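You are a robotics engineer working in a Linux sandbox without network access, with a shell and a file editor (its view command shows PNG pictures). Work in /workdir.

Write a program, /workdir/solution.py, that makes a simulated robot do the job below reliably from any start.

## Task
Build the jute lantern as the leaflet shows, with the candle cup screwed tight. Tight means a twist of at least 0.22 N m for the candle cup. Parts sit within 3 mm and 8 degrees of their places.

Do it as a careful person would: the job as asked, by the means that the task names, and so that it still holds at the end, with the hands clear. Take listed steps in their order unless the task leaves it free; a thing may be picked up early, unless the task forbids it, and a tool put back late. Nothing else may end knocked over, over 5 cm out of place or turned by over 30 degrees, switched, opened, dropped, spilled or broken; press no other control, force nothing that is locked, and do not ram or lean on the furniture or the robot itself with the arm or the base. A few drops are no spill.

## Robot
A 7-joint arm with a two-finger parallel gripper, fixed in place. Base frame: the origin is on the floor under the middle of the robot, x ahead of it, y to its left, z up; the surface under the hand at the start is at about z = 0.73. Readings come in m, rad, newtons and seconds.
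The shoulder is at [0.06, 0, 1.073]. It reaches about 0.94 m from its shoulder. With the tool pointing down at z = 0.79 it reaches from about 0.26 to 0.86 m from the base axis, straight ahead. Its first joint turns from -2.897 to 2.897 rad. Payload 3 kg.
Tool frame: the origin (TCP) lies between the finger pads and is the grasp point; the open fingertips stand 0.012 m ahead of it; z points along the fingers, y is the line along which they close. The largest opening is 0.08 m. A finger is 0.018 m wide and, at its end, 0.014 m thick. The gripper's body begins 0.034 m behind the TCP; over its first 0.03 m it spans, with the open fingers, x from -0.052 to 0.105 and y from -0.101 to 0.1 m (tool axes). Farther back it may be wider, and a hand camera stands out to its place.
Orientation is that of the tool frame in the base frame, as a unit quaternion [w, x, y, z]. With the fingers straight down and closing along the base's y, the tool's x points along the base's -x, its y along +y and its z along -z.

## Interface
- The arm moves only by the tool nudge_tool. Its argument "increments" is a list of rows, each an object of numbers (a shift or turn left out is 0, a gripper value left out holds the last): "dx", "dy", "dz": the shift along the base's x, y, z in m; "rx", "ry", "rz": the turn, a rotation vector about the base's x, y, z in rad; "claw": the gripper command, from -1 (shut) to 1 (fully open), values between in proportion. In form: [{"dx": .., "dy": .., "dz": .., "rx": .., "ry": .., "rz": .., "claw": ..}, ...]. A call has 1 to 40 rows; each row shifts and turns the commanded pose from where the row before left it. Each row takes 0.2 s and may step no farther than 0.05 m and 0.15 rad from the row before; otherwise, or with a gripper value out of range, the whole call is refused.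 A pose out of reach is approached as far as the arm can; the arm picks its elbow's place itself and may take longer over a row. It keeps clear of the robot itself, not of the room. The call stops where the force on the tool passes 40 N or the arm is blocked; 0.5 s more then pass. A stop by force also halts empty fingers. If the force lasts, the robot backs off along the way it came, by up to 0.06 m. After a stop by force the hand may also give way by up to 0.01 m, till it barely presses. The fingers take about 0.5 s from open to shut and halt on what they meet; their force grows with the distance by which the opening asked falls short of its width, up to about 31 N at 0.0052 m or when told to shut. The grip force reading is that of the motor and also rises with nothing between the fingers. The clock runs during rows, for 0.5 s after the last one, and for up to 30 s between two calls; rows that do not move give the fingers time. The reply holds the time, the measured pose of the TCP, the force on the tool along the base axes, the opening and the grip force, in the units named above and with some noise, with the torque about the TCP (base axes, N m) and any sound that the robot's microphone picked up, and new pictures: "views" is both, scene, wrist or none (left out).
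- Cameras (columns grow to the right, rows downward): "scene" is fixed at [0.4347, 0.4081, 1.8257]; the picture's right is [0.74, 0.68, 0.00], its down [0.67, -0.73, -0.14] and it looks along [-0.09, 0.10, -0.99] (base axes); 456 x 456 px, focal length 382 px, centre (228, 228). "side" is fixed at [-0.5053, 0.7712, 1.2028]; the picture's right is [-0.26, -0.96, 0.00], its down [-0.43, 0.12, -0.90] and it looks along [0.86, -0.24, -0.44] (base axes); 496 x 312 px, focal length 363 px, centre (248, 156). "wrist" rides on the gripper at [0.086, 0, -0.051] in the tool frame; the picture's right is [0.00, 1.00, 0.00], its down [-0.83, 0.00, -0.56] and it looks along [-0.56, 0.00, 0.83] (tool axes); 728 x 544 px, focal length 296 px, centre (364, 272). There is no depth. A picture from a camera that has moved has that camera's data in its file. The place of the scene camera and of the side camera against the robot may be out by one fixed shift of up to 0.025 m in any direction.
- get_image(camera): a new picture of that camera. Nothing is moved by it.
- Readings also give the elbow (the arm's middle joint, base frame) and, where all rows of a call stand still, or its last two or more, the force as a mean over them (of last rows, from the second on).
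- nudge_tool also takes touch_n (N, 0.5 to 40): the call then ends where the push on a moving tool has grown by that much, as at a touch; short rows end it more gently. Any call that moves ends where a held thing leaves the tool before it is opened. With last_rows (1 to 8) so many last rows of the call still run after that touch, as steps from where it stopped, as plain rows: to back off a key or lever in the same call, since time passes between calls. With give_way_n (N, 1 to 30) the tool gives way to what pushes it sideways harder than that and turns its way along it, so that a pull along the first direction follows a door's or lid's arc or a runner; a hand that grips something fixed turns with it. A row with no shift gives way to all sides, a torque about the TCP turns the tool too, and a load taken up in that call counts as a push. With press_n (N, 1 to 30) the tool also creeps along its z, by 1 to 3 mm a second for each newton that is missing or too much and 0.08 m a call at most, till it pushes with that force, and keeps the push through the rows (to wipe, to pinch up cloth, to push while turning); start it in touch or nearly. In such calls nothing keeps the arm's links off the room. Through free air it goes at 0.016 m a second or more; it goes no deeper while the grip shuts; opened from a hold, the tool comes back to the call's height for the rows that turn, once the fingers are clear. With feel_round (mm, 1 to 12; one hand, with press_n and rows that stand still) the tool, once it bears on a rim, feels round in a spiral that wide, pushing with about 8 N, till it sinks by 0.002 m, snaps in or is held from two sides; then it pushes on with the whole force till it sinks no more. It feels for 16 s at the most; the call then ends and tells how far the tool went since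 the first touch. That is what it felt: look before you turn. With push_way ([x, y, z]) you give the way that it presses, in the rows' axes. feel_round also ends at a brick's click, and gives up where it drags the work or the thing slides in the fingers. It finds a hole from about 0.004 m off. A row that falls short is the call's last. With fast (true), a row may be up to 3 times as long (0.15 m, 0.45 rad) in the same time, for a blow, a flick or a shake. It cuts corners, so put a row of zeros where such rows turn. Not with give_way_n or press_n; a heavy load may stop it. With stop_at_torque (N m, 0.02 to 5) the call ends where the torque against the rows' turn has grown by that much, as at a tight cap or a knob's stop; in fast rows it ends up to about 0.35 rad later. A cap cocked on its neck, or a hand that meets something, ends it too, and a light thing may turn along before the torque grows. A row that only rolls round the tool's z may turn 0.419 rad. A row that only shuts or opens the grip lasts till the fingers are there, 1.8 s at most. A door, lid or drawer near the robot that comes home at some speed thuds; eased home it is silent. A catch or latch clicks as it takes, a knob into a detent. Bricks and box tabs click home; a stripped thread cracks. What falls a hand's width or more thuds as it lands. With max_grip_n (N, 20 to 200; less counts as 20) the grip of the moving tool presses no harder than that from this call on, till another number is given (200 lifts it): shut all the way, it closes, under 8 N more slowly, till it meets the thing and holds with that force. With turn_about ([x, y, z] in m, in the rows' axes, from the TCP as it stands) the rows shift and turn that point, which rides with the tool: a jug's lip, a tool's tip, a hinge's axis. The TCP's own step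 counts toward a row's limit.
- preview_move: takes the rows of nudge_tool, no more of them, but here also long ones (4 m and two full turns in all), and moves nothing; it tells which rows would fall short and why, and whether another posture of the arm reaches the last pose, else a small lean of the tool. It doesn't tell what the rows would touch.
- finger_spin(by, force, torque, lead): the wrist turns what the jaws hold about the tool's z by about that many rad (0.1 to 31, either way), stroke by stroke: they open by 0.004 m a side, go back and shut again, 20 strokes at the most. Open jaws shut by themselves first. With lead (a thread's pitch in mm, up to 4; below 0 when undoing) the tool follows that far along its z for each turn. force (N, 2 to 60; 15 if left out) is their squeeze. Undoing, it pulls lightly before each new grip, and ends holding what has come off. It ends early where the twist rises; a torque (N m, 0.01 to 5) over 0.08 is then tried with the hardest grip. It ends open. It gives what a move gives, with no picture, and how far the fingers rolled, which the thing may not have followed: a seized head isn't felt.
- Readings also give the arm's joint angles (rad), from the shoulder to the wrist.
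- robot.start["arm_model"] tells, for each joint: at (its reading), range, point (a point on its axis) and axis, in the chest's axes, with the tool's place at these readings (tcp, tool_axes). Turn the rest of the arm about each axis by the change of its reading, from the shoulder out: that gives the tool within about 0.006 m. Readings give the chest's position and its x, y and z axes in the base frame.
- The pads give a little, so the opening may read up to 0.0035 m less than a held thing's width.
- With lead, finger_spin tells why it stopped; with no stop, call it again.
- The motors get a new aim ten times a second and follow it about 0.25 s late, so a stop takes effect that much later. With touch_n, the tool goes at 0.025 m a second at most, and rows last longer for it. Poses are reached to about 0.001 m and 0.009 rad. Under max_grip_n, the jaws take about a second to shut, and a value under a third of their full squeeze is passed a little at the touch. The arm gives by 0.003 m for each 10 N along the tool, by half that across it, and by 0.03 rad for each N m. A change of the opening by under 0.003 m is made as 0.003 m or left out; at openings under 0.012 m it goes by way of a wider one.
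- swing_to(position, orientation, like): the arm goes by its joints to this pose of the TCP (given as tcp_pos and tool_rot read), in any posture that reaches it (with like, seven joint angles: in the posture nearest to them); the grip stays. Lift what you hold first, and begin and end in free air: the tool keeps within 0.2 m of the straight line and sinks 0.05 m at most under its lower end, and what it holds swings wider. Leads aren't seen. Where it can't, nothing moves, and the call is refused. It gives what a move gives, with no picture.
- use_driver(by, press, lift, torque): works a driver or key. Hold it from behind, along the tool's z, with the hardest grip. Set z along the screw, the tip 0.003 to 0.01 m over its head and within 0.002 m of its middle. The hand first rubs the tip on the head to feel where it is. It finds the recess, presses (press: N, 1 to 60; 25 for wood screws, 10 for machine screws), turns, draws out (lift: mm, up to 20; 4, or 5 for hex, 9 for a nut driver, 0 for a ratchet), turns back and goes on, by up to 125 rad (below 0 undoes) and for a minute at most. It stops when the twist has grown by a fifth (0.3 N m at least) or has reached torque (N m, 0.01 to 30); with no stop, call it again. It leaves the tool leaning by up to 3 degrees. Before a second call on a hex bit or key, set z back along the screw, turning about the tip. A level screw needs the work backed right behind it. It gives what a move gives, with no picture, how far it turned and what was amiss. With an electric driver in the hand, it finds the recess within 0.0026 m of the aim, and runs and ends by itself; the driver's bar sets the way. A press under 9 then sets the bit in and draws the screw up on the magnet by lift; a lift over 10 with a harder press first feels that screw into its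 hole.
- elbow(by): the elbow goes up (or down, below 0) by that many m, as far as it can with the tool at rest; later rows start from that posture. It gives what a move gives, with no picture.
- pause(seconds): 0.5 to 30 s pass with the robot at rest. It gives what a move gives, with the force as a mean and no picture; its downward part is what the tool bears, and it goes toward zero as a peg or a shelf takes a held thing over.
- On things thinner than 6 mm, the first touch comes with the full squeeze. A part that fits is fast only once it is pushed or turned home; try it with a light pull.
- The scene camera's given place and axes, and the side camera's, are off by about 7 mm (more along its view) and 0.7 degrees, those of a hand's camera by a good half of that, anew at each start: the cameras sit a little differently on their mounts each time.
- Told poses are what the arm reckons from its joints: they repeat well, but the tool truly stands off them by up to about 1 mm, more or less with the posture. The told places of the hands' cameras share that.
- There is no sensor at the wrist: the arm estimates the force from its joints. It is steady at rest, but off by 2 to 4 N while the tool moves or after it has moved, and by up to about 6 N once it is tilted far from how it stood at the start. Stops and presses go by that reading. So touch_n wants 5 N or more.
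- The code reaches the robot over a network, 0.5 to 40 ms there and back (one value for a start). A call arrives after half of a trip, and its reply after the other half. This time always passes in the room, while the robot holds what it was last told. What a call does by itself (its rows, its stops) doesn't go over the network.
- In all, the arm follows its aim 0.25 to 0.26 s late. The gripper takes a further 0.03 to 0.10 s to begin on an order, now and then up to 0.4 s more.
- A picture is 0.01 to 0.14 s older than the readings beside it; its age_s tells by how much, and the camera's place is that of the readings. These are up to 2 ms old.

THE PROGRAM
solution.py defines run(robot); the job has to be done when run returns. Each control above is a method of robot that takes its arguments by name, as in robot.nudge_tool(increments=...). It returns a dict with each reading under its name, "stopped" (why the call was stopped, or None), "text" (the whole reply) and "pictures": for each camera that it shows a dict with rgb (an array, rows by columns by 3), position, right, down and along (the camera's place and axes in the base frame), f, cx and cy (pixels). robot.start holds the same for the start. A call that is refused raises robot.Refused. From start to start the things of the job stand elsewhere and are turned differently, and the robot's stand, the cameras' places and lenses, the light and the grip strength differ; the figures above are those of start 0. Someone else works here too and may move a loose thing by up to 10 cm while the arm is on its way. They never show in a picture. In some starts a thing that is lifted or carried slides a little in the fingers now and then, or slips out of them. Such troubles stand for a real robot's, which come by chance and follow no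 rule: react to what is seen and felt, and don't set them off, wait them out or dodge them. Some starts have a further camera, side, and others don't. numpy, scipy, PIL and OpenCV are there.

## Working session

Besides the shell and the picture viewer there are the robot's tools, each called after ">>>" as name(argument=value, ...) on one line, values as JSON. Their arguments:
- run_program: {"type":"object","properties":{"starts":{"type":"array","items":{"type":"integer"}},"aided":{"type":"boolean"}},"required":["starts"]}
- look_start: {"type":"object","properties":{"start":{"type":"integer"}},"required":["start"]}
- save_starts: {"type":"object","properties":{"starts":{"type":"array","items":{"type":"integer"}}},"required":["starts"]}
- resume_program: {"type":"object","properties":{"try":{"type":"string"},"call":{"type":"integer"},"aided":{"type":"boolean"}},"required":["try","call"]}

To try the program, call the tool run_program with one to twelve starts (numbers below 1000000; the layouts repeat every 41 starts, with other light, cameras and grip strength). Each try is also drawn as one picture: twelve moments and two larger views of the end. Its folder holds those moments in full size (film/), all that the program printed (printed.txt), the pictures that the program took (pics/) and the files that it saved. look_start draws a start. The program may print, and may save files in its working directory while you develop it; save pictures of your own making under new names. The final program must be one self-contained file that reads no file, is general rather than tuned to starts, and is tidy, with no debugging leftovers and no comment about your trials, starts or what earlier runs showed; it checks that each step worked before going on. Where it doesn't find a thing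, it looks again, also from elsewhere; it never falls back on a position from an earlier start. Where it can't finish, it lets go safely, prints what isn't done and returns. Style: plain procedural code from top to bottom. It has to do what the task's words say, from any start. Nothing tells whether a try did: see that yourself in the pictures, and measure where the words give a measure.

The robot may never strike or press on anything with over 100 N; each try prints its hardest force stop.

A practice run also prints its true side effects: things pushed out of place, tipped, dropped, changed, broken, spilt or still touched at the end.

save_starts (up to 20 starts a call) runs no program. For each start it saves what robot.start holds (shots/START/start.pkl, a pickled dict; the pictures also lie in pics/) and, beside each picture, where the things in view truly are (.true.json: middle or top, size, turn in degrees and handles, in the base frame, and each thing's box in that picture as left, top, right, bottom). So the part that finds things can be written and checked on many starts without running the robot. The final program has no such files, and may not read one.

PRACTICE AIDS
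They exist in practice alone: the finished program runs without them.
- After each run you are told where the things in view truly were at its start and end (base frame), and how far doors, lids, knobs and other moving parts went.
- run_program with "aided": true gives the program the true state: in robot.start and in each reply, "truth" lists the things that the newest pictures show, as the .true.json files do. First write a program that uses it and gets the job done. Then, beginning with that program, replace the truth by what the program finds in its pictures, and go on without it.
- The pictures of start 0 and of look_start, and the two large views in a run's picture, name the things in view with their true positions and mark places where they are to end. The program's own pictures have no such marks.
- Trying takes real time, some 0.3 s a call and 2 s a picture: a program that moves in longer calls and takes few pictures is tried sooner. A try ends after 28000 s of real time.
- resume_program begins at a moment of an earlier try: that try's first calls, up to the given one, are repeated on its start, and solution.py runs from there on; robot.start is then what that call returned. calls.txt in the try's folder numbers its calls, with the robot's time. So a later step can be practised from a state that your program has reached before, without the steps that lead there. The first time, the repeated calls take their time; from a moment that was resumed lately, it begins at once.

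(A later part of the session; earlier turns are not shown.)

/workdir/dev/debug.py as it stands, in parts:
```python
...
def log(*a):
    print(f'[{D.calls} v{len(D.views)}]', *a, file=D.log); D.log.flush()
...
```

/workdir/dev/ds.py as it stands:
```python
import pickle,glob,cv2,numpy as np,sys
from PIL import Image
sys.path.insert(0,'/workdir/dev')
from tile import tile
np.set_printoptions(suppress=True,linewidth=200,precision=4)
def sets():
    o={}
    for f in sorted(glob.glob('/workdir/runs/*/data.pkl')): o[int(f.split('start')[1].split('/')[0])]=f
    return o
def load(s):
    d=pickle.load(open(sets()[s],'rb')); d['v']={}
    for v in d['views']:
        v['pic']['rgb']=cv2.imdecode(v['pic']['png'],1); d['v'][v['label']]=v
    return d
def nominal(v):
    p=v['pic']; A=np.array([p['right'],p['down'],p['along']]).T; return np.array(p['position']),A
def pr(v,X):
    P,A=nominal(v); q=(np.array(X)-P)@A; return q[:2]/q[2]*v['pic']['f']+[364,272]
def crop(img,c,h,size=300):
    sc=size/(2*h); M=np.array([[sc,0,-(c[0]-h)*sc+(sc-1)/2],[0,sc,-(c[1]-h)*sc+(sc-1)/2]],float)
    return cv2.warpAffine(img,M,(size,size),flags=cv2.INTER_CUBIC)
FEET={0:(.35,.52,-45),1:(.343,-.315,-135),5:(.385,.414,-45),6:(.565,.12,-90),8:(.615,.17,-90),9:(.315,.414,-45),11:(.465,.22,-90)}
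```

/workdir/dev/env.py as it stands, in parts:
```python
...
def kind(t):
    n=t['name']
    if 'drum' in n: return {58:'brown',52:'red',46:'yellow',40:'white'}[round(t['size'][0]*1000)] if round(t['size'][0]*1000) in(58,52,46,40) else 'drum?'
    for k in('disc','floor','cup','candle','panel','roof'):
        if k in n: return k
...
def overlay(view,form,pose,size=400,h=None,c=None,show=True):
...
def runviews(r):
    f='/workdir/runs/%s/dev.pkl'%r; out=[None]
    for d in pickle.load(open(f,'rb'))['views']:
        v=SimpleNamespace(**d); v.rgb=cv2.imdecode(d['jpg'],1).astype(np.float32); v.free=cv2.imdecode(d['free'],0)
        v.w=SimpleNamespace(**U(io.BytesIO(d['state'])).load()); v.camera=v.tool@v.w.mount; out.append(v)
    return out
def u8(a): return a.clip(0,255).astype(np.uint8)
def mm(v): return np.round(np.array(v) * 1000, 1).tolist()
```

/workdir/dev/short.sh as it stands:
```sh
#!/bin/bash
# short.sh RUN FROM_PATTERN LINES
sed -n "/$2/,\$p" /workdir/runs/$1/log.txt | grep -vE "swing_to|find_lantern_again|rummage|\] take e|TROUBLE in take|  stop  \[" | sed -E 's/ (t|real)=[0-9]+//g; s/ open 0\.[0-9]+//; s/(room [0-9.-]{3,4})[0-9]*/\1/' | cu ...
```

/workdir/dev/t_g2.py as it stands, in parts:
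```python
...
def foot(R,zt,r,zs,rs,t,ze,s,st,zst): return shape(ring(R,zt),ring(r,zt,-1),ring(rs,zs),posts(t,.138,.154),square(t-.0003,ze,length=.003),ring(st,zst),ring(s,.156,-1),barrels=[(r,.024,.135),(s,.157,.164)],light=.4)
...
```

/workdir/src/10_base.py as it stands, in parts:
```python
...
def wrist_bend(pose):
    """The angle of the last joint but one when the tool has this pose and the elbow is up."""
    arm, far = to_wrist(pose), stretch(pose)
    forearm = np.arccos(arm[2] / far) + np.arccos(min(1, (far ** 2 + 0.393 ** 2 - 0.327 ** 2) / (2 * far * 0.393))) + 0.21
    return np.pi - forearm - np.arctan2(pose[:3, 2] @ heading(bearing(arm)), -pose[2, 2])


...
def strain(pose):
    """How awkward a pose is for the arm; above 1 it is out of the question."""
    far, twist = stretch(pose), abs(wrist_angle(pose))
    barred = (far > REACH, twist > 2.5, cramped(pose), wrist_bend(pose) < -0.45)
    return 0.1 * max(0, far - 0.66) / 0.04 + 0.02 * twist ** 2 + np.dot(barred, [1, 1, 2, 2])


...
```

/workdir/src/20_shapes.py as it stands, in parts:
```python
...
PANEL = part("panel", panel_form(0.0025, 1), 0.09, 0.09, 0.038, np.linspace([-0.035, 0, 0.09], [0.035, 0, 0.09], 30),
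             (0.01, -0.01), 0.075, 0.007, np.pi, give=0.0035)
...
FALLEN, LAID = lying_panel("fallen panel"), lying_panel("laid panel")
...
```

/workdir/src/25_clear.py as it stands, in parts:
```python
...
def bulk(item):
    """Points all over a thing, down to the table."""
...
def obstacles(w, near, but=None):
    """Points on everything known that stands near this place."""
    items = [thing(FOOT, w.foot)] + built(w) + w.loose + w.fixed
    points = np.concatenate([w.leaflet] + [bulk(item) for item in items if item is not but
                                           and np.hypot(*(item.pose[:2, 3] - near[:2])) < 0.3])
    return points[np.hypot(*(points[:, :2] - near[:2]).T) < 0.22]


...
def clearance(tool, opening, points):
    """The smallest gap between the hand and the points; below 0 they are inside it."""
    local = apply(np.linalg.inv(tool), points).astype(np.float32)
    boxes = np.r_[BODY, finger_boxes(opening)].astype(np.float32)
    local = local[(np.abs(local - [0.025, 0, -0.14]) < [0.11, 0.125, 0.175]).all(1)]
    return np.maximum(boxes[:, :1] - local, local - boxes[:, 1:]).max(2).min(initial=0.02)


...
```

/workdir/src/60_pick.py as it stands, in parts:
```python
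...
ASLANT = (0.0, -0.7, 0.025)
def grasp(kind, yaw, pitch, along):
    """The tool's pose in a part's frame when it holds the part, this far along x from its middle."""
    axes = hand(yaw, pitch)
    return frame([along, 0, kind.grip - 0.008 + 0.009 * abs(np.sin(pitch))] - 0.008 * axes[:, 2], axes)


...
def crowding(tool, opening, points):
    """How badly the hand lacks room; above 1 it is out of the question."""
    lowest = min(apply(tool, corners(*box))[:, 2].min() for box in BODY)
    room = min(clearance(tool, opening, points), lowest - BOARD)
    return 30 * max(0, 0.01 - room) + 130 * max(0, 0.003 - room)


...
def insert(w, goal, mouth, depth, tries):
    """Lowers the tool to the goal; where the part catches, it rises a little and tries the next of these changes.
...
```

```bash
cd /workdir && dev/short.sh 061_start0 "CYCLE 0" 44 150; echo; dev/short.sh 061_start1 "CYCLE 0" 30 150;  grep -n "passed its limit" -B3 runs/061_start[01]/log.txt | cut -c1-200
```

```text
[160 v47] CYCLE 0
[165 v49] examine panel e=0.58 at [647.1, 300.4, 737.4] lean 0.0 err [0.1, -0.6, -0.6] yaw -0.3 pitch 0 wrist 1.1 room 12.1
[177 v50] set_down [441.2, 278.8, 738.0] F [1.8, 3.0, -1.3] j [ 1.   0.4 -0.2  2.2 -0.3  0.9  1. ]
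[177 v50] ===== 12 panel
[183 v52] TROUBLE in examine the fallen panel does not look right from close by last fit 0.27
[189 v53] ===== 12 panel
[201 v57] survey roof[550,113]60 panel[483,255]60 panel[549,400]60 panel[683,335]49 panel[579,431]29 panel[-3,685]22
[206 v59] examine panel e=0.60 at [548.2, 399.4, 737.6] lean 0.0 err [0.2, -0.6, -0.4] yaw -0.5 pitch 0 wrist 0.9 room 4.59
[218 v62] check_grip e=0.72 n=1 slide [0.3, 0.0, -0.1] twist [ 0.2  0.  -0.2] err [-0.2, 0.5, 0.8] yaw 0.4
[218 v62] locate e=0.82 top [348.3, 520.4, 883.9] moved [-0.4, 0.5, -2.1] yaw 31.3 lean [-0.03 -0.07]
[222 v62] insert calls 2 off [0.4, -0.5, 4.2] F [1.2, 1.8, 3.4]
[226 v63] is_seated True panel views 1 like 0.98 e=0.38 off [-0.4, 0.7, -0.0] err [-2.0, -0.2, -0.6] yaw 0.3
[226 v63] ===== 13 panel
[231 v65] examine panel e=0.63 at [682.6, 335.8, 738.0] lean 0.0 err [0.6, -0.2, 0.0] yaw -0.3 pitch 0 wrist 1.1 room 8.89
[243 v68] check_grip e=0.75 n=1 slide [0.0, -0.1, -0.0] twist [ 0.1 -0.1 -0. ] err [0.1, -0.0, 0.0] yaw 0.1
[243 v68] locate e=0.85 top [348.3, 520.1, 884.1] moved [0.0, -0.3, 0.3] yaw 30.2 lean [-0.05 -0.01]
[295 v68] TROUBLE in insert the panel does not go in last fit 0.17
[302 v68] set_down [682.6, 335.8, 738.0] F [1.2, 2.9, 0.1] j [ 0.4  0.7  0.2  1.5 -0.2  0.9 -1.8]
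[307 v69] ===== 13 panel
[319 v73] survey roof[550,113]59 panel[483,255]72 panel[684,335]50 panel[580,434]35 panel[-2,685]24
[324 v75] examine panel e=0.54 at [685.2, 337.9, 738.0] lean 0.0 err [2.2, 0.9, -0.0] yaw 0.2 pitch 0 wrist 1.1 room 20.0
[336 v78] check_grip e=0.74 n=1 slide [-0.3, -0.0, 0.2] twist [ 0.2  0.  -0. ] err [-0.1, -0.2, 0.1] yaw -0.2
[336 v78] locate e=0.87 top [348.6, 520.1, 883.8] moved [-0.2, -0.0, -2.2] yaw 28.8 lean [0.04 0.05]
[340 v78] insert calls 2 off [-0.5, 0.1, 3.6] F [0.9, 2.4, 1.9]
[344 v79] is_seated True panel views 1 like 1.00 e=0.62 off [-0.4, 1.4, 0.7] err [-0.0, -1.2, -0.7] yaw 0.8
[344 v79] ===== 14 panel
[349 v81] examine panel e=0.64 at [584.1, 435.0, 737.8] lean 0.0 err [0.1, -1.0, -0.2] yaw -0.3 pitch 0 wrist 0.9 room 20.0
[361 v84] check_grip e=0.73 n=1 slide [-0.1, 0.0, 0.0] twist [ 0.1 -0.   0.2] err [-0.0, -0.5, -0.4] yaw -0.7
[361 v84] locate e=0.83 top [348.3, 520.1, 884.6] moved [-0.3, 0.0, 0.8] yaw 27.9 lean [0.   0.02]
[365 v84] insert calls 2 off [0.4, -0.4, 2.5] F [1.0, 0.3, 2.7]
[369 v85] is_seated True panel views 1 like 0.99 e=0.50 off [-0.7, 1.2, 1.0] err [2.3, 1.0, 0.1] yaw -0.1
[369 v85] CYCLE 1
[374 v87] examine fallen panel e=0.77 at [483.8, 254.9, 737.4] lean 0.0 err [-0.2, -0.1, -1.1] yaw 89.6 pitch 0 wrist 0.1 room 20.0
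[386 v88] follow SHORT [-0.3, -1.7, -3.8] at [482.6, 300.6, 793.2] j [ 0.44  0.5   0.26  2.18 -0.88  0.78  0.9 ] 
[386 v88] set_down [463.7, 284.8, 738.0] F [2.8, 1.8, -0.1] j [ 0.4  0.5  0.3  2.2 -0.9  0.8  0.9]
[386 v88] ===== 15 panel
[394 v90] TROUBLE in examine the fallen panel does not look right from close by last fit 0.37
[400 v91] ===== 15 panel
[440 v103] survey roof[550,117]58
[443 v104] TROUBLE in examine the panel is not where it was seen last fit 0.3
[448 v105] ===== 15 panel
[484 v117] survey roof[550,118]56
[487 v118] TROUBLE in examine the panel is not where it was seen last fit 0.25
[492 v119] ===== 15 panel

[152 v46] CYCLE 0
[159 v48] examine panel e=0.54 at [214.8, -499.3, 738.5] lean 0.0 err [-0.2, -0.3, 0.5] yaw -0.2 pitch 0 wrist 1.3 room 11.6
[171 v49] set_down [65.6, -364.3, 738.0] F [0.4, -0.4, 0.2] j [-1.2  0.1 -0.1  2.6 -0.4  0.8  1.1]
[171 v49] ===== 12 panel
[177 v51] examine fallen panel e=0.78 at [110.5, -390.2, 738.4] lean 0.0 err [-0.5, -0.2, -0.1] yaw 89.5 pitch 0 wrist 0.1 room 20.0
[189 v52] set_down [104.6, -386.8, 738.0] F [2.0, 1.6, -0.6] j [-0.9  0.3 -0.4  2.7  0.8  0.2 -3.3]
[195 v54] examine laid panel e=0.80 at [101.9, -387.7, 738.6] lean 0.0 err [-0.1, -0.7, 0.1] yaw 89.7 pitch 40 wrist -1.2 room 16.6
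[207 v57] check_grip e=0.55 n=1 slide [-0.6, 0.9, 0.2] twist [-0.1  1.1 -0.2] err [-3.0, -0.0, 2.2] yaw -89.4
[207 v57] locate e=0.80 top [342.3, -315.0, 884.5] moved [-0.5, -0.3, -0.3] yaw 29.6 lean [ 0.1  -0.17]
[208 v57] BEFORE centre err [-2.2, -1.5, -2.6] tilt 178 psi 84 bend 0.85 [-0.4  -0.11 -0.89  2.54  0.89  1.11 -2.38]
[280 v57] TROUBLE in insert the laid panel does not go in last fit 0.17
[287 v57] set_down [101.9, -387.7, 738.6] F [0.9, -1.0, 0.5] j [-0.9  0.7 -0.6  2.1  0.6  1.3 -0.1]
[295 v58] ===== 12 panel
[307 v62] survey roof[-56,-514]46 panel[102,-384]68 panel[119,-604]55 panel[156,-637]46 panel[250,-530]44 panel[516,50]21
[312 v64] examine panel e=0.61 at [119.4, -601.6, 738.8] lean 0.0 err [-0.6, 0.4, 0.8] yaw 0.2 pitch 0 wrist 1.5 room 7.09
[324 v67] check_grip e=0.54 n=1 slide [0.6, 0.0, 0.6] twist [ 0.4 -0.5 -0.7] err [-0.3, -0.3, 1.2] yaw 0.4
[324 v67] locate e=0.81 top [342.3, -314.9, 885.1] moved [-0.5, -0.1, -0.9] yaw 23.5 lean [ 0.13 -0.09]
[328 v67] insert calls 2 off [0.1, -0.2, 2.9] F [0.2, 0.3, 3.3]
[332 v68] is_seated True panel views 1 like 0.96 e=0.37 off [0.5, 0.9, 0.3] err [1.2, -3.5, 0.7] yaw -0.5
[332 v68] ===== 13 panel
[337 v70] examine panel e=0.56 at [155.9, -635.7, 739.1] lean 0.0 err [-1.1, 0.3, 1.1] yaw 0.1 pitch 0 wrist 1.4 room 8.0
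[349 v73] check_grip e=0.67 n=1 slide [-0.1, -0.0, 0.2] twist [0.1 0.  0.1] err [-0.9, -0.4, 1.6] yaw -0.1
[349 v73] locate e=0.80 top [342.6, -314.7, 885.1] moved [0.3, 0.1, -0.0] yaw 23.5 lean [-0.   -0.12]
[353 v73] insert calls 2 off [0.5, -0.2, 3.1] F [0.6, 0.3, 1.2]
[359 v75] is_seated True panel views 2 like 0.72 e=0.51 off [-0.0, -0.3, -0.3] err [-2.0, -1.6, 0.7] yaw -0.5
[359 v75] ===== 14 panel
[364 v77] examine panel e=0.53 at [251.3, -533.5, 739.0] lean 0.0 err [-0.7, -0.5, 1.0] yaw 0.1 pitch 0 wrist 1.2 room 8.69
[376 v80] check_grip e=0.57 n=1 slide [-0.2, 0.0, 0.2] twist [0.2 0.1 0. ] err [-1.3, -0.9, 1.5] yaw -0.7
[376 v80] locate e=0.77 top [342.8, -314.6, 885.8] moved [0.2, 0.2, 0.7] yaw 24.0 lean [-0.02 -0.1 ]
[380 v80] insert calls 2 off [0.3, -0.5, 6.6] F [1.2, 0.1, 2.6]
runs/061_start0/log.txt-313-[1145 v299]   stop  [0.3861, 0.4741, 0.9574] [0.0, 1.6, 1.9] 0.0619
runs/061_start0/log.txt-314-[1147 v299]   stop  [0.3825, 0.4769, 0.9586] [-0.6, 1.6, 1.5] 0.0619
runs/061_start0/log.txt-315-[1147 v299] TROUBLE in insert the laid panel does not go in last fit 0.23
runs/061_start0/log.txt:316:[1152 v299]   stop stopped in row 17: the force on the tool passed its limit at [0.4618, 0.3473, 0.754] [0.7, 3.9, 0.1] 0.0619
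--
runs/061_start1/log.txt-137-[445 v97] rummage fallen panel 0.66@[105.5, -386.5, 736.2] lean 1 .
runs/061_start1/log.txt-138-[445 v97] survey roof[-57,-514]45 panel[105,-387]66 panel[208,-526]23
runs/061_start1/log.txt-139-[450 v99] examine fallen panel e=0.76 at [104.7, -387.1, 738.3] lean 0.0 err [-0.3, -0.1, -0.2] yaw -89.8 pitch 0 open 0.080 wrist -1.4 room 20.0
runs/061_start1/log.txt:140:[453 v99]   stop stopped in row 3: the force on the tool passed its limit at  [0.0921, -0.409, 0.7505] [1.1, 1.5, 1.4] 0.0802
--
runs/061_start1/log.txt-344-[1189 v291] examine fallen panel e=0.70 at [98.7, -385.3, 745.7] lean 0.0 err [-0.3, -0.3, 0.2] yaw 90.0 pitch 0 open 0.080 wrist -1.2 room 20.0
runs/061_start1/log.txt-345-[1195 v292] take e=0.45 bias [1.0, -0.0, 0.1] width 63.1 f 16.0 inhand [24.9, -0.2, 12.1] j [-1.4  0.3 -0.1  2.7  0.2  0.2  0.3]
runs/061_start1/log.txt-346-[1199 v292]   stop  [0.0924, -0.4089, 0.7575] [1.6, -0.3, 4.1] 0.0631
runs/061_start1/log.txt:347:[1201 v292]   stop stopped in row 1: the force on the tool passed its limit at  [0.0924, -0.4089, 0.7578] [1.6, 0.0, 2.7] 0.0802
--
runs/061_start1/log.txt-391-[1354 v328] survey roof[-56,-515]48 panel[103,-387]70 panel[115,-583]20 panel[169,-525]19
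runs/061_start1/log.txt-392-[1359 v330] examine fallen panel e=0.82 at [102.9, -387.8, 738.4] lean 0.0 err [-0.1, 0.2, -0.1] yaw 89.6 pitch 0 open 0.080 wrist -1.4 room 20.0
runs/061_start1/log.txt-393-[1365 v331] take e=0.54 bias [-0.9, -0.0, 0.3] width 63.1 f 16.7 inhand [24.8, -0.3, 11.7] j [-1.7  0.3  0.1  2.7 -0.2  0.2  0.8]
runs/061_start1/log.txt:394:[1369 v331]   stop stopped in row 17: the force on the tool passed its limit at [0.1158, -0.3658, 0.7506] [2.4, 0.0, 0.4] 0.0635
```

```bash
cd /workdir && grep -E "CYCLE|is_seated|check_panels|BEFORE|insert calls" runs/061_start3/log.txt | sed -n '/CYCLE 0/,$p' | sed -E 's/ (t|real)=[0-9]+//g' | cut -c1-140 | head -24; grep -A8 "\[295 v68\]" -B27 runs/061_start0/log.txt | grep stop | cut -c1-60 | sed -n '1,4p;20,24p'; python - <<'E'
import sys; sys.path.insert(0,'dev')
from env import *
V=runviews('061_start3'); ims=[]
idx=[i for i,v in enumerate(V) if v and v.by in('look_at','look_down') and i>57]
print(idx[:12], idx[-6:])
for i in (57,58,59,idx[-3]):
    v=V[i]; w=v.w
    if v.by=='slot_in_aslant': ims.append(cv2.resize(u8(overlay(v,LAID.form,v.tool@w.held.pose,500,h=200)),(500,500)))
    else:
        seat=w.aim if i==59 else [x for x in w.built if x.kind is PANEL][0].pose
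        ims.append(overlay(v,PANEL.form,w.foot@seat,500,h=130))
    print(i,v.by,[ (t['centre'],t['tilt']) for t in v.truth if 'panel' in t['name'] and t['centre'][2]>.9])
cv2.imwrite('dev_a.png',np.hstack(ims)[...,::-1])
E
```

```text
[154 v47] CYCLE 0
[206 v58] BEFORE centre err [-0.8, 0.2, -4.7] tilt 1 psi 74 bend 0.59 [-0.15  0.2   0.79  2.31  1.05  1.02 -2.29]
[210 v58] insert calls 4 off [-0.8, 0.7, 4.0] F [-2.0, 3.1, -0.8]
[219 v60] is_seated True panel views 2 like 1.00 e=0.29 off [-0.9, 0.9, 0.2] err [6.0, -7.6, -0.3] yaw 1.2
[240 v65] insert calls 2 off [0.2, -0.4, 3.0] F [-0.4, 0.0, 3.6]
[244 v66] is_seated True panel views 1 like 0.97 e=0.42 off [-0.5, -0.9, -2.2] err [1.4, -0.8, -0.2] yaw -0.5
[265 v71] insert calls 2 off [0.7, 0.5, 3.8] F [-0.6, 1.3, 2.6]
[269 v72] is_seated True panel views 1 like 0.98 e=0.60 off [0.4, 0.6, 0.7] err [-0.6, 0.0, -0.3] yaw -0.1
[269 v72] CYCLE 1
[325 v83] BEFORE centre err [-0.7, 1.0, 0.5] tilt 0 psi 155 bend 1.96 [ 0.56  0.88  0.46  1.13  0.04  1.99 -2.64]
[335 v83] insert calls 10 off [-1.1, -0.4, 3.5] F [-1.6, -0.7, -1.3]
[339 v84] is_seated True panel views 1 like 0.96 e=0.49 off [-1.1, -0.2, 1.0] err [-1.8, 0.0, -0.4] yaw 0.1
[339 v84] CYCLE 2
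[392 v95] BEFORE centre err [-1.9, 0.4, 0.5] tilt 1 psi 155 bend 1.97 [ 0.37  0.99  0.81  1.12 -0.17  2.   -2.51]
[394 v95] insert calls 2 off [0.1, 0.4, 4.9] F [-0.3, -0.1, 1.6]
[398 v96] is_seated True panel views 1 like 0.87 e=0.49 off [-0.8, 0.1, 1.7] err [-1.3, -1.3, -0.2] yaw -1.3
[398 v96] CYCLE 3
[453 v107] BEFORE centre err [-0.7, 0.1, 0.5] tilt 0 psi 156 bend 1.96 [ 0.57  0.86  0.45  1.15  0.03  1.97 -2.66]
[455 v107] insert calls 2 off [1.3, 0.7, 3.6] F [0.2, 0.3, 0.3]
[459 v108] is_seated True panel views 1 like 0.93 e=0.52 off [-0.8, 1.1, 0.4] err [-2.9, -1.0, -0.1] yaw -0.7
[459 v108] CYCLE 4
[512 v119] BEFORE centre err [-1.4, 1.2, 0.1] tilt 0 psi 156 bend 1.96 [ 0.33  1.03  0.91  1.13 -0.26  2.01 -2.47]
[514 v119] insert calls 2 off [0.7, 0.4, 3.0] F [-0.7, -0.2, 0.1]
[523 v121] is_seated True panel views 2 like 0.62 e=0.46 off [0.9, -0.5, 1.8] err [-3.8, -1.8, 0.4] yaw 0.3
[247 v68]   stop  [0.3266, 0.5571, 0.9504] [1.7, 0.6, 3.0] 0
[249 v68]   stop  [0.3261, 0.5575, 0.9502] [0.3, 0.8, 2.9] 0
[251 v68]   stop  [0.3266, 0.5576, 0.9505] [1.7, 1.0, 2.2] 0
[253 v68]   stop  [0.3269, 0.5582, 0.9504] [2.8, 0.9, 3.0] 0
[285 v68]   stop  [0.327, 0.5585, 0.9504] [1.8, 1.9, 1.8] 0.
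[287 v68]   stop  [0.3258, 0.5566, 0.9509] [3.0, 1.2, 1.6] 0
[289 v68]   stop  [0.3278, 0.5579, 0.9502] [1.3, 1.5, 1.5] 0
[291 v68]   stop  [0.3253, 0.5588, 0.9504] [1.8, 2.2, 2.8] 0
[293 v68]   stop  [0.3268, 0.5556, 0.9507] [2.0, 2.2, 3.0] 0
[59, 60, 66, 72, 84, 96, 108, 120, 121, 122, 123, 124] [120, 121, 122, 123, 124, 130]
57 slot_in_aslant [([0.388, 0.395, 0.953], 0)]
58 slot_in_aslant [([0.38, 0.407, 0.935], 1)]
59 look_at [([0.368, 0.423, 0.915], 3)]
123 look_at [([0.329, 0.486, 0.915], 3), ([0.389, 0.473, 0.915], 4), ([0.366, 0.422, 0.915], 3), ([0.313, 0.429, 0.916], 1)]
```

View /workdir/dev_a.png

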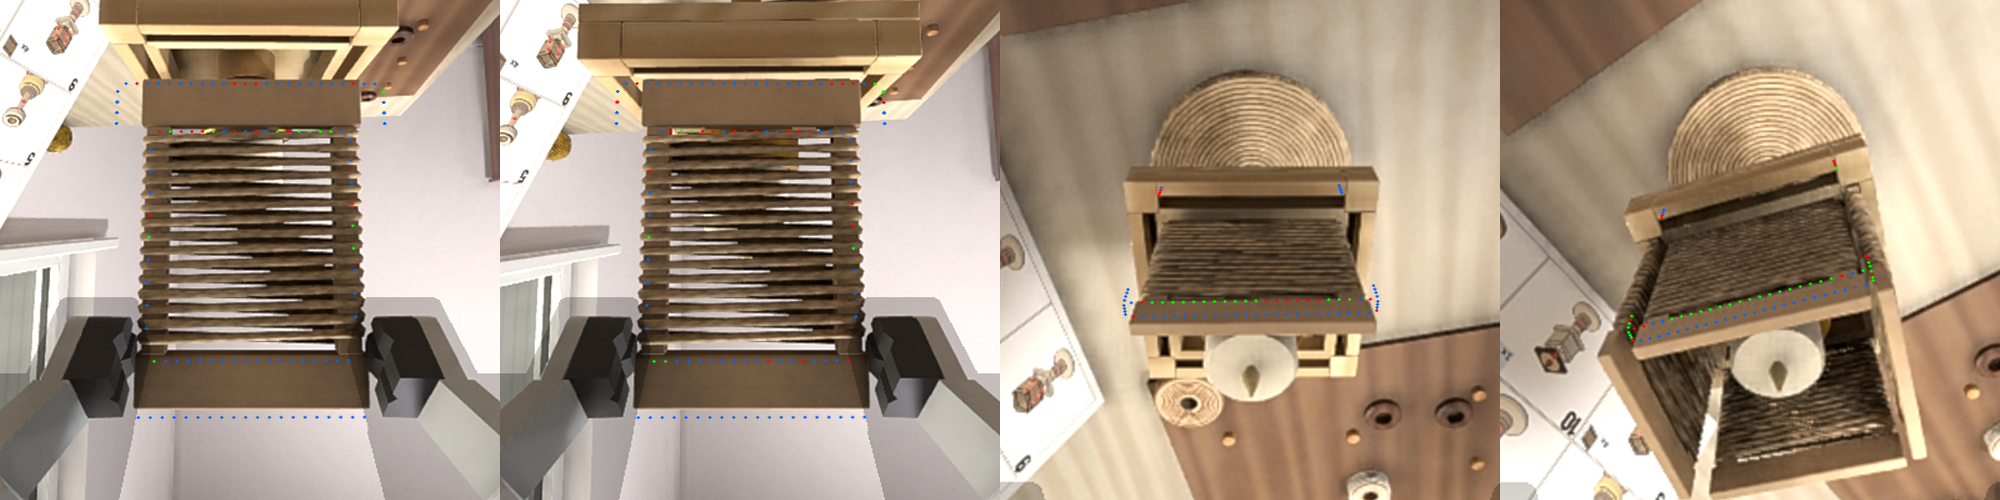

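```bash
cd /workdir && grep -E "^\[(29[6-9]|30[0-2]) " runs/061_start0/log.txt | cut -c1-110; cat > dev/t_x.py <<'E'
import sys; sys.path.insert(0,'dev')
from env import *
import re
for r in ('061_start8','061_start1'):
    V=runviews(r)
    for l in [l for l in open('runs/%s/log.txt'%r) if 'in examine the hand has no room to take the laid' in l][:4]:
        i=int(re.search(r' v(\d+)\]',l).group(1)); w=V[i+1].w; v=V[i]
        it=w.mistaken[-1]; hold=grasp(LAID,*ASLANT); T=it.pose@hold; w.loose=v.w.loose
        near=[(x.kind.name,mm(x.pose[:3,3]-it.pose[:3,3]),round(x.score,2)) for x in w.fixed+w.loose if clearance(T,.08,bulk(x))<.005]
        print(r,i,v.by,'strain %.2f'%strain(T),'bend %.2f'%wrist_bend(T),'crowd0 %.2f'%crowding(T,.08,np.zeros((0,3))),'crowd %.2f'%crowding(T,.08,obstacles(w,it.pose[:3,3])),len(w.fixed),near[:3])
E
python dev/t_x.py; python - <<'E'
import glob,pickle,sys
sys.path.insert(0,'/workdir/dev')
from env import *
out=[]
for r in sorted(glob.glob('runs/05[4678]_*')):
    d=pickle.load(open(r+'/dev.pkl','rb')); Y={}
    for v in d['views']:
        for t in v['truth']:
            if t['name'][-4:] in('loor','foot'): Y[t['name'][-4:]]=t['yaw']
    out.append((r[-2:],(Y['loor']-Y['foot']+45)%90-45))
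print(out)
E
```

```text
[300 v68]   stop  [0.6829, 0.3358, 0.8228] [1.0, 1.9, 0.7] 0.0049
[302 v68] set_down [682.6, 335.8, 738.0] F [1.2, 2.9, 0.1] j [ 0.4  0.7  0.2  1.5 -0.2  0.9 -1.8]
[('42', 2.0), ('44', 0.0), ('49', 1.0), ('53', -2.0), ('56', 0.0), ('58', -3.0), ('43', -1.0), ('45', -2.0), ('46', -3.0), ('48', -2.0), ('50', 0.0), ('51', -2.0), ('55', 1.0), ('57', 0.0), ('56', -4.0), ('46', -1.0)]bash: 14328 Killed                     python dev/t_x.py
```

View /workdir/runs/057_start56/film.png

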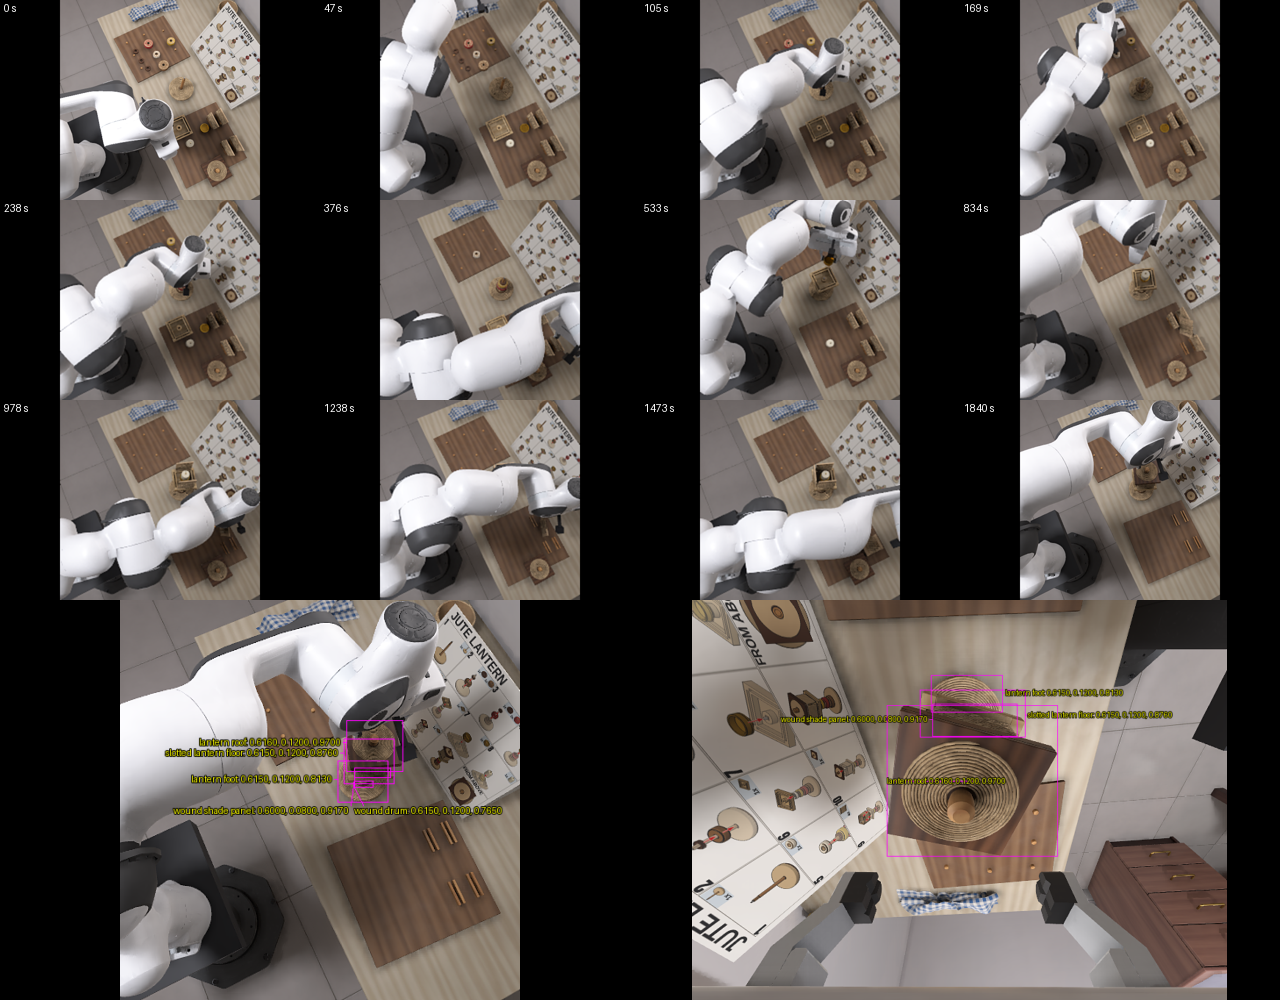

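```bash
cd /workdir && wc -l src/*.py && cat src/10_base.py src/20_shapes.py
```

```text
  195 src/10_base.py
  127 src/20_shapes.py
  100 src/25_clear.py
  146 src/30_vision.py
   56 src/35_calib.py
   62 src/40_find.py
  191 src/50_survey.py
  231 src/60_pick.py
  250 src/70_place.py
   65 src/90_run.py
 1423 total
"""Builds the jute lantern: drums and discs, floor, candle cup, candle, four panels, roof."""
from types import SimpleNamespace

import cv2
import numpy as np
from scipy.ndimage import gaussian_filter1d
from scipy.optimize import least_squares
from scipy.spatial.transform import Rotation

TABLE, BOARD = 0.730, 0.738
ARM = np.array([0.06, 0.0, 1.073])
REACH, NEAREST = 0.703, 0.305
UP = np.array([0.0, 0.0, 1.0])
FLIP = np.diag([-1.0, 1.0, -1.0])


class Trouble(Exception):
    """A step cannot be done the way it was tried."""


# ---------------------------------------------------------------- poses (4 x 4 matrices)

def turn(vector):
    return Rotation.from_rotvec(vector).as_matrix()


def turn_of(matrix):
    return Rotation.from_matrix(matrix).as_rotvec()


def frame(position, axes=np.eye(3)):
    pose = np.eye(4)
    pose[:3, :3], pose[:3, 3] = axes, position
    return pose


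def upright(position, yaw=0.0):
    return frame(position, turn(UP * yaw))


def turns(position, count):
    return [upright(position, 2 * np.pi * k / count) for k in range(count)]


def shifted(pose, by):
    return frame(pose[:3, 3] + by, pose[:3, :3])


def apply(pose, points):
    return np.asarray(points) @ pose[:3, :3].T + pose[:3, 3]


def unit(vectors):
    return vectors / (np.linalg.norm(vectors, axis=-1, keepdims=True) + 1e-12)


def wrap(angle, period=2 * np.pi):
    return (angle + period / 2) % period - period / 2


def bearing(vector):
    return np.arctan2(vector[1], vector[0])


def heading(angle):
    return np.array([np.cos(angle), np.sin(angle), 0.0])


def lean_of(axis):
    """The shortest turn that takes the vertical to this axis."""
    return unit(np.cross(UP, axis)) * np.arccos(np.clip(axis[2], -1, 1))


def yaw_of(axes):
    return bearing((turn(-lean_of(axes[:, 2])) @ axes)[:, 0])


def hand(yaw, pitch=0.0):
    """Tool axes with the fingers down and the camera looking towards yaw; pitch swings the fingers that way."""
    return turn(UP * yaw) @ turn([0, -pitch, 0]) @ FLIP


# ---------------------------------------------------------------- the arm

def side_of(point):
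    return bearing(point - ARM)


def wrist_angle(pose):
    """The hand's yaw against the arm's own direction, counted from the middle of the last joint's range."""
    return wrap(yaw_of(pose[:3, :3] @ FLIP) - side_of(pose[:3, 3]) - 0.8)


def to_wrist(pose):
    """The way from the shoulder to the wrist when the tool has this pose."""
    arm = pose[:3, 3] - 0.207 * pose[:3, 2] - ARM
    return arm - 0.088 * unit(arm - (arm @ pose[:3, 2]) * pose[:3, 2])


def stretch(pose):
    return np.linalg.norm(to_wrist(pose))


def wrist_bend(pose):
    """The angle of the last joint but one when the tool has this pose and the elbow is up."""
    arm, far = to_wrist(pose), stretch(pose)
    forearm = np.arccos(arm[2] / far) + np.arccos(min(1, (far ** 2 + 0.393 ** 2 - 0.327 ** 2) / (2 * far * 0.393))) + 0.21
    return np.pi - forearm - np.arctan2(pose[:3, 2] @ heading(bearing(arm)), -pose[2, 2])


def cramped(pose):
    """Whether the wrist comes too near the robot's body when the tool has this pose."""
    return np.hypot(*(pose[:3, 3] - 0.207 * pose[:3, 2] - ARM)[:2]) < NEAREST


def strain(pose):
    """How awkward a pose is for the arm; above 1 it is out of the question."""
    far, twist = stretch(pose), abs(wrist_angle(pose))
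    barred = (far > REACH, twist > 2.5, cramped(pose), wrist_bend(pose) < -0.45)
    return 0.1 * max(0, far - 0.66) / 0.04 + 0.02 * twist ** 2 + np.dot(barred, [1, 1, 2, 2])


def within_reach(pose):
    """The pose, moved towards the arm or away from it as far as that takes."""
    outwards = 0.003 * heading(side_of(pose[:3, 3]))
    while stretch(pose) > REACH:
        pose = shifted(pose, -outwards)
    while cramped(pose):
        pose = shifted(pose, outwards)
    return pose


def take_reply(w, reply):
    s, x, y, z = reply["tool_rot"]
    w.reply = reply
    w.tool = frame(reply["tcp_pos"], Rotation.from_quat([x, y, z, s]).as_matrix())
    w.width = reply["grip_width"]
    return reply


def way_to(w, goal, step, turn_step):
    """Poses up to the goal that curve round the arm's base and turn the wrist the way its range allows."""
    ends = [np.r_[side_of(pose[:3, 3]), np.hypot(*(pose[:2, 3] - ARM[:2])), pose[2, 3], wrist_angle(pose),
                  lean_of(-pose[:3, 2])] for pose in (w.tool, goal)]
    wound = -0.8 - w.reply["joint angles"][4] - w.reply["joint angles"][6]
    ends[0][3] = wound + wrap(ends[0][3] - wound)
    if abs(wrap(ends[1][3] - ends[0][3])) < 0.3:
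        ends[1][3] = ends[0][3] + wrap(ends[1][3] - ends[0][3])
    change = ends[1] - ends[0]
    length = np.linalg.norm(change[:3] * [max(ends[0][1], ends[1][1]), 1, 1])
    swing = abs(change[0] + change[3]) + np.linalg.norm(change[4:])
    count = int(max(1, np.ceil(length / step), np.ceil(swing / turn_step)))
    return [frame(ARM * [1, 1, 0] + heading(side) * radius + UP * height, turn(lean) @ hand(side + wrist + 0.8))
            for side, radius, height, wrist, *lean in np.linspace(*ends, count + 1)[1:]]


def claw(opening):
    return float(np.clip(opening / 0.04 - 1, -1, 1))


def follow(w, poses, opening=None, **options):
    """Goes through the poses, one a row; tells whether the arm was stopped or fell short."""
    rows = [dict(zip(("dx", "dy", "dz", "rx", "ry", "rz"),
                     np.r_[pose[:3, 3] - last[:3, 3], turn_of(pose[:3, :3] @ last[:3, :3].T)].tolist()))
            for last, pose in zip([w.tool] + poses, poses)]
    if opening is not None:
        rows[0]["claw"] = claw(opening)
    for first in range(0, len(rows), 40):
        if take_reply(w, w.robot.nudge_tool(increments=rows[first:first + 40], **options))["stopped"]:
            break
    if w.held and (w.width < 0.6 * w.held.width or w.reply["finger_force"] < 1.5):
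        name, w.held = w.held.kind.name, None
        raise Trouble(f"the {name} slipped out of the fingers")
    miss = np.linalg.inv(w.tool) @ poses[-1]
    return bool(w.reply["stopped"]) or np.linalg.norm(miss[:3, 3]) > 0.007 or np.linalg.norm(turn_of(miss[:3, :3])) > 0.07


def move(w, goal, step=0.035, **options):
    return follow(w, way_to(w, goal, step, min(0.14, 8 * step)), **options)


def feel(w, goal, step=0.002):
    """Goes slowly to the goal; tells whether it got there without a touch."""
    return not move(w, goal, step, touch_n=7)


def grip(w, opening):
    """Sets the opening; gives the width at which the fingers come to rest."""
    if take_reply(w, w.robot.nudge_tool(increments=[{"claw": claw(opening)}, {}, {}]))["stopped"]:
        take_reply(w, w.robot.nudge_tool(increments=[{}, {}, {}]))
    return w.width


def at_height(pose, z):
    return shifted(pose, UP * (z - pose[2, 3]))


# ---------------------------------------------------------------- shapes
# An edge sample is a row of five vectors: its point, the edge's direction, the normals of the two faces that
# meet there, and the side on which it is darker (zero if that depends on the background).

def ring(radius, z, face=1, wall=1, dark=0):
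    """The rim of a round face that looks up (face 1) or down; wall -1 is a hole's; dark -1 is darker inside."""
    angles = np.linspace(0, 2 * np.pi, int(np.clip(radius * 3000, 20, 80)), endpoint=False)
    out = np.c_[np.cos(angles), np.sin(angles), 0 * angles]
    return np.stack([out * radius + UP * z, np.cross(UP, out), out * 0 + UP * face, out * wall, out * dark], 1)


def line(start, end, first, second, dark=(0, 0, 0)):
    start, end = np.array(start, float), np.array(end, float)
    count = int(np.clip(np.linalg.norm(end - start) / 0.003, 4, 24))
    shares = (np.arange(count) + 0.75) / (count + 0.5)
    return np.array([[start + (end - start) * share, unit(end - start), first, second, dark] for share in shares])


def around(edges, count=4):
    """The edges, repeated evenly round the vertical."""
    return np.concatenate([edges @ turn(UP * 2 * np.pi * k / count).T for k in range(count)])


def square(half, z, face=1, wall=1, dark=0, length=None):
    length = length or half
    return around(line([half, -length, z], [half, length, z], UP * face, [wall, 0, 0], [dark, 0, 0]))


def shape(*edges, barrels=(), core=0.0, light=1.0):
    """Barrels are round walls (radius, from, to) seen by their outline; with a core they are a square's corners.

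    light weighs brightness against hue.
    """
    return SimpleNamespace(edges=np.concatenate([np.zeros((0, 5, 3)), *edges]), barrels=barrels, core=core, light=light)


def patch(inner, outer, z):
    """Points spread over a level ring."""
    angles, radii = np.arange(90) * 2.4, np.linspace(inner, outer, 90)
    return np.c_[radii * np.cos(angles), radii * np.sin(angles), 0 * radii + z]


def part(name, form, face, height, radius, paint, hue, grip=0.0, width=0.0, period=0.0, squeezes=(), give=0.0075):
    """A part has its origin under its middle. face is the height of the edges that show best from above.

    paint are points that show its hue, which is counted from the foot's. It is held at the height grip, where it
    is width wide; the opening may then read less by give. squeezes are how far under its width the fingers are
    told to close, if not all the way. period is its symmetry (0: round).
    """
    return SimpleNamespace(name=name, form=form, face=face, height=height, radius=radius, paint=paint,
                           hue=np.array(hue), grip=grip, width=width, period=period, squeezes=squeezes or (width,), give=give)


def drum(colour, radius, height, hue):
    """A drum is squeezed only a little, so that its hole stays round."""
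    form = shape(ring(HOLE, height, wall=-1, dark=-1), ring(radius - 0.002, height), ring(radius - 0.0002, 0.0024, -1),
                 barrels=[(radius - 0.0002, 0.0024, height - 0.0024)])
    return part(colour + " drum", form, height, height, radius, patch(0.01, radius - 0.0025, height), hue,
                height - 0.001, 2 * radius, squeezes=(0.006, 0.007, 0.005, 0.008))


def panel_form(thick, end_weight):
    half, top, edges = 0.0378, 0.09, []
    for side in (-1, 1):
        edges.append(line([-half, side * thick, top], [half, side * thick, top], UP, [0, side, 0]))
        edges += [line([side * half, -thick, z], [side * half, thick, z], face, [side, 0, 0])
                  for z, face in ((top, UP), (0, -UP))] * end_weight
        for face in (-1, 1):
            for low, high in ((0, 0.012), (0.081, top)):
                corner = np.array([side * half, face * thick, 0])
                edges.append(line(corner + UP * low, corner + UP * high, [side, 0, 0], [0, face, 0]))
    return shape(*edges)


def lying_panel(name):
    """A panel on its face, with its rails across x."""
    z = 0.006
    edges = [line([0.045, -0.038, z], [0.045, 0.038, z], UP, [1, 0, 0]),
             line([0.031, -0.028, z], [0.031, 0.028, z], UP, [-1, 0, 0], [-1, 0, 0]),
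             line([-0.031, 0.028, z], [0.031, 0.028, z], UP, [0, -1, 0], [0, -1, 0])[::2]]
    edges += [line([0.031, side * 0.038, z], [0.045, side * 0.038, z], UP, [0, side, 0]) for side in (-1, 1)] * 2
    return part(name, shape(around(np.concatenate(edges), 2)), z, 0.007, 0.045, patch(0, 0.03, z), (0, -0.03),
                0.012, 0.076, np.pi, squeezes=(0.018,), give=0.017)


def floor_form():
    ends = [line([0.0405, side * 0.0386, RIM], [0.0455, side * 0.0386, RIM], UP, [0, -side, 0], [0, -side, 0])
            for side in (-1, 1)]
    return shape(square(0.052, RIM), square(0.04585, RIM, wall=-1, dark=-1, length=0.037),
                 square(0.0402, RIM, dark=1, length=0.034), square(0.035, RIM, wall=-1, dark=-1),
                 around(np.concatenate(ends)), ring(0.0139, 0.02), square(0.0044, 0.02, wall=-1, dark=-1, length=0.0035))


HOLE, RIM, SLOT = 0.0075, 0.018, 0.043
BASE, SHOULDER, TENON, STUD = 0.024, 0.136, 0.156, 0.166
THREAD = 4 * 2 * np.pi

FOOT = part("foot", shape(ring(0.0647, 0.022), ring(0.0069, 0.022, -1), ring(0.0061, SHOULDER), ring(0.0021, STUD),
                          barrels=[(0.0069, BASE, SHOULDER - 0.001), (0.0029, TENON + 0.001, STUD - 0.002)], light=0.4),
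            0.022, STUD, 0.065, patch(0.035, 0.06, 0.022), (0, 0))
SQUARE = shape(barrels=[(0.0003, SHOULDER + 0.002, TENON - 0.001)], core=0.0037)
BROWN = drum("brown", 0.029, 0.022, (0.05, 0.02))
RED = drum("red", 0.026, 0.022, (0.21, -0.04))
YELLOW = drum("yellow", 0.023, 0.020, (0.02, 0.17))
WHITE = drum("white", 0.020, 0.018, (-0.05, -0.09))
DISC = part("walnut disc", shape(ring(HOLE, 0.01, wall=-1, dark=-1), ring(0.014, 0.01), ring(0.016, 0.008),
                                 ring(0.016, 0.002, -1), barrels=[(0.016, 0.002, 0.008)]),
            0.01, 0.01, 0.016, patch(0.009, 0.013, 0.01), (0.07, -0.11), 0.0135, 0.032)
FLOOR = part("floor", floor_form(), RIM, 0.02, 0.052, patch(0.017, 0.033, 0.008), (0.01, 0.03), 0.0215, 0.028, np.pi / 2)
CUP = part("candle cup", shape(ring(0.0187, 0.024, wall=-1), ring(0.0218, 0.024), ring(0.0216, 0.008, -1),
                               barrels=[(0.0217, 0.008, 0.023)]),
           0.024, 0.024, 0.022, patch(0.004, 0.021, 0.024), (0.16, 0.88), 0.02, 0.044)
CANDLE = part("candle", shape(ring(0.0174, 0.04), ring(0.0179, 0.003, -1), barrels=[(0.0179, 0.004, 0.039)]),
              0.04, 0.053, 0.018, patch(0.007, 0.016, 0.04), (-0.1, -0.12), 0.034, 0.036)
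PANEL = part("panel", panel_form(0.0025, 1), 0.09, 0.09, 0.038, np.linspace([-0.035, 0, 0.09], [0.035, 0, 0.09], 30),
             (0.01, -0.01), 0.075, 0.007, np.pi, give=0.0035)
EDGE_ON = panel_form(0.002, 3)
FALLEN, LAID = lying_panel("fallen panel"), lying_panel("laid panel")
ROOF = part("roof", shape(square(0.054, 0.013), square(0.054, 0, -1), ring(0.0455, 0.016, dark=1), ring(0.006, 0.036),
                          barrels=[(0.01, 0.023, 0.033)]),
            0.015, 0.036, 0.054, patch(0.02, 0.042, 0.016), (0.01, 0.01), 0.032, 0.02, np.pi / 2)
PEG = part("peg", shape(ring(0.0055, 0.011, dark=1), barrels=[(0.006, 0, 0.01)]), 0.011, 0.011, 0.006,
           patch(0, 0.004, 0.011), (0.1, 0.08))
RINGS = [BROWN, DISC, RED, DISC, YELLOW, DISC, WHITE]
PARTS = RINGS + [FLOOR, CUP, CANDLE] + [PANEL] * 4 + [ROOF]
```

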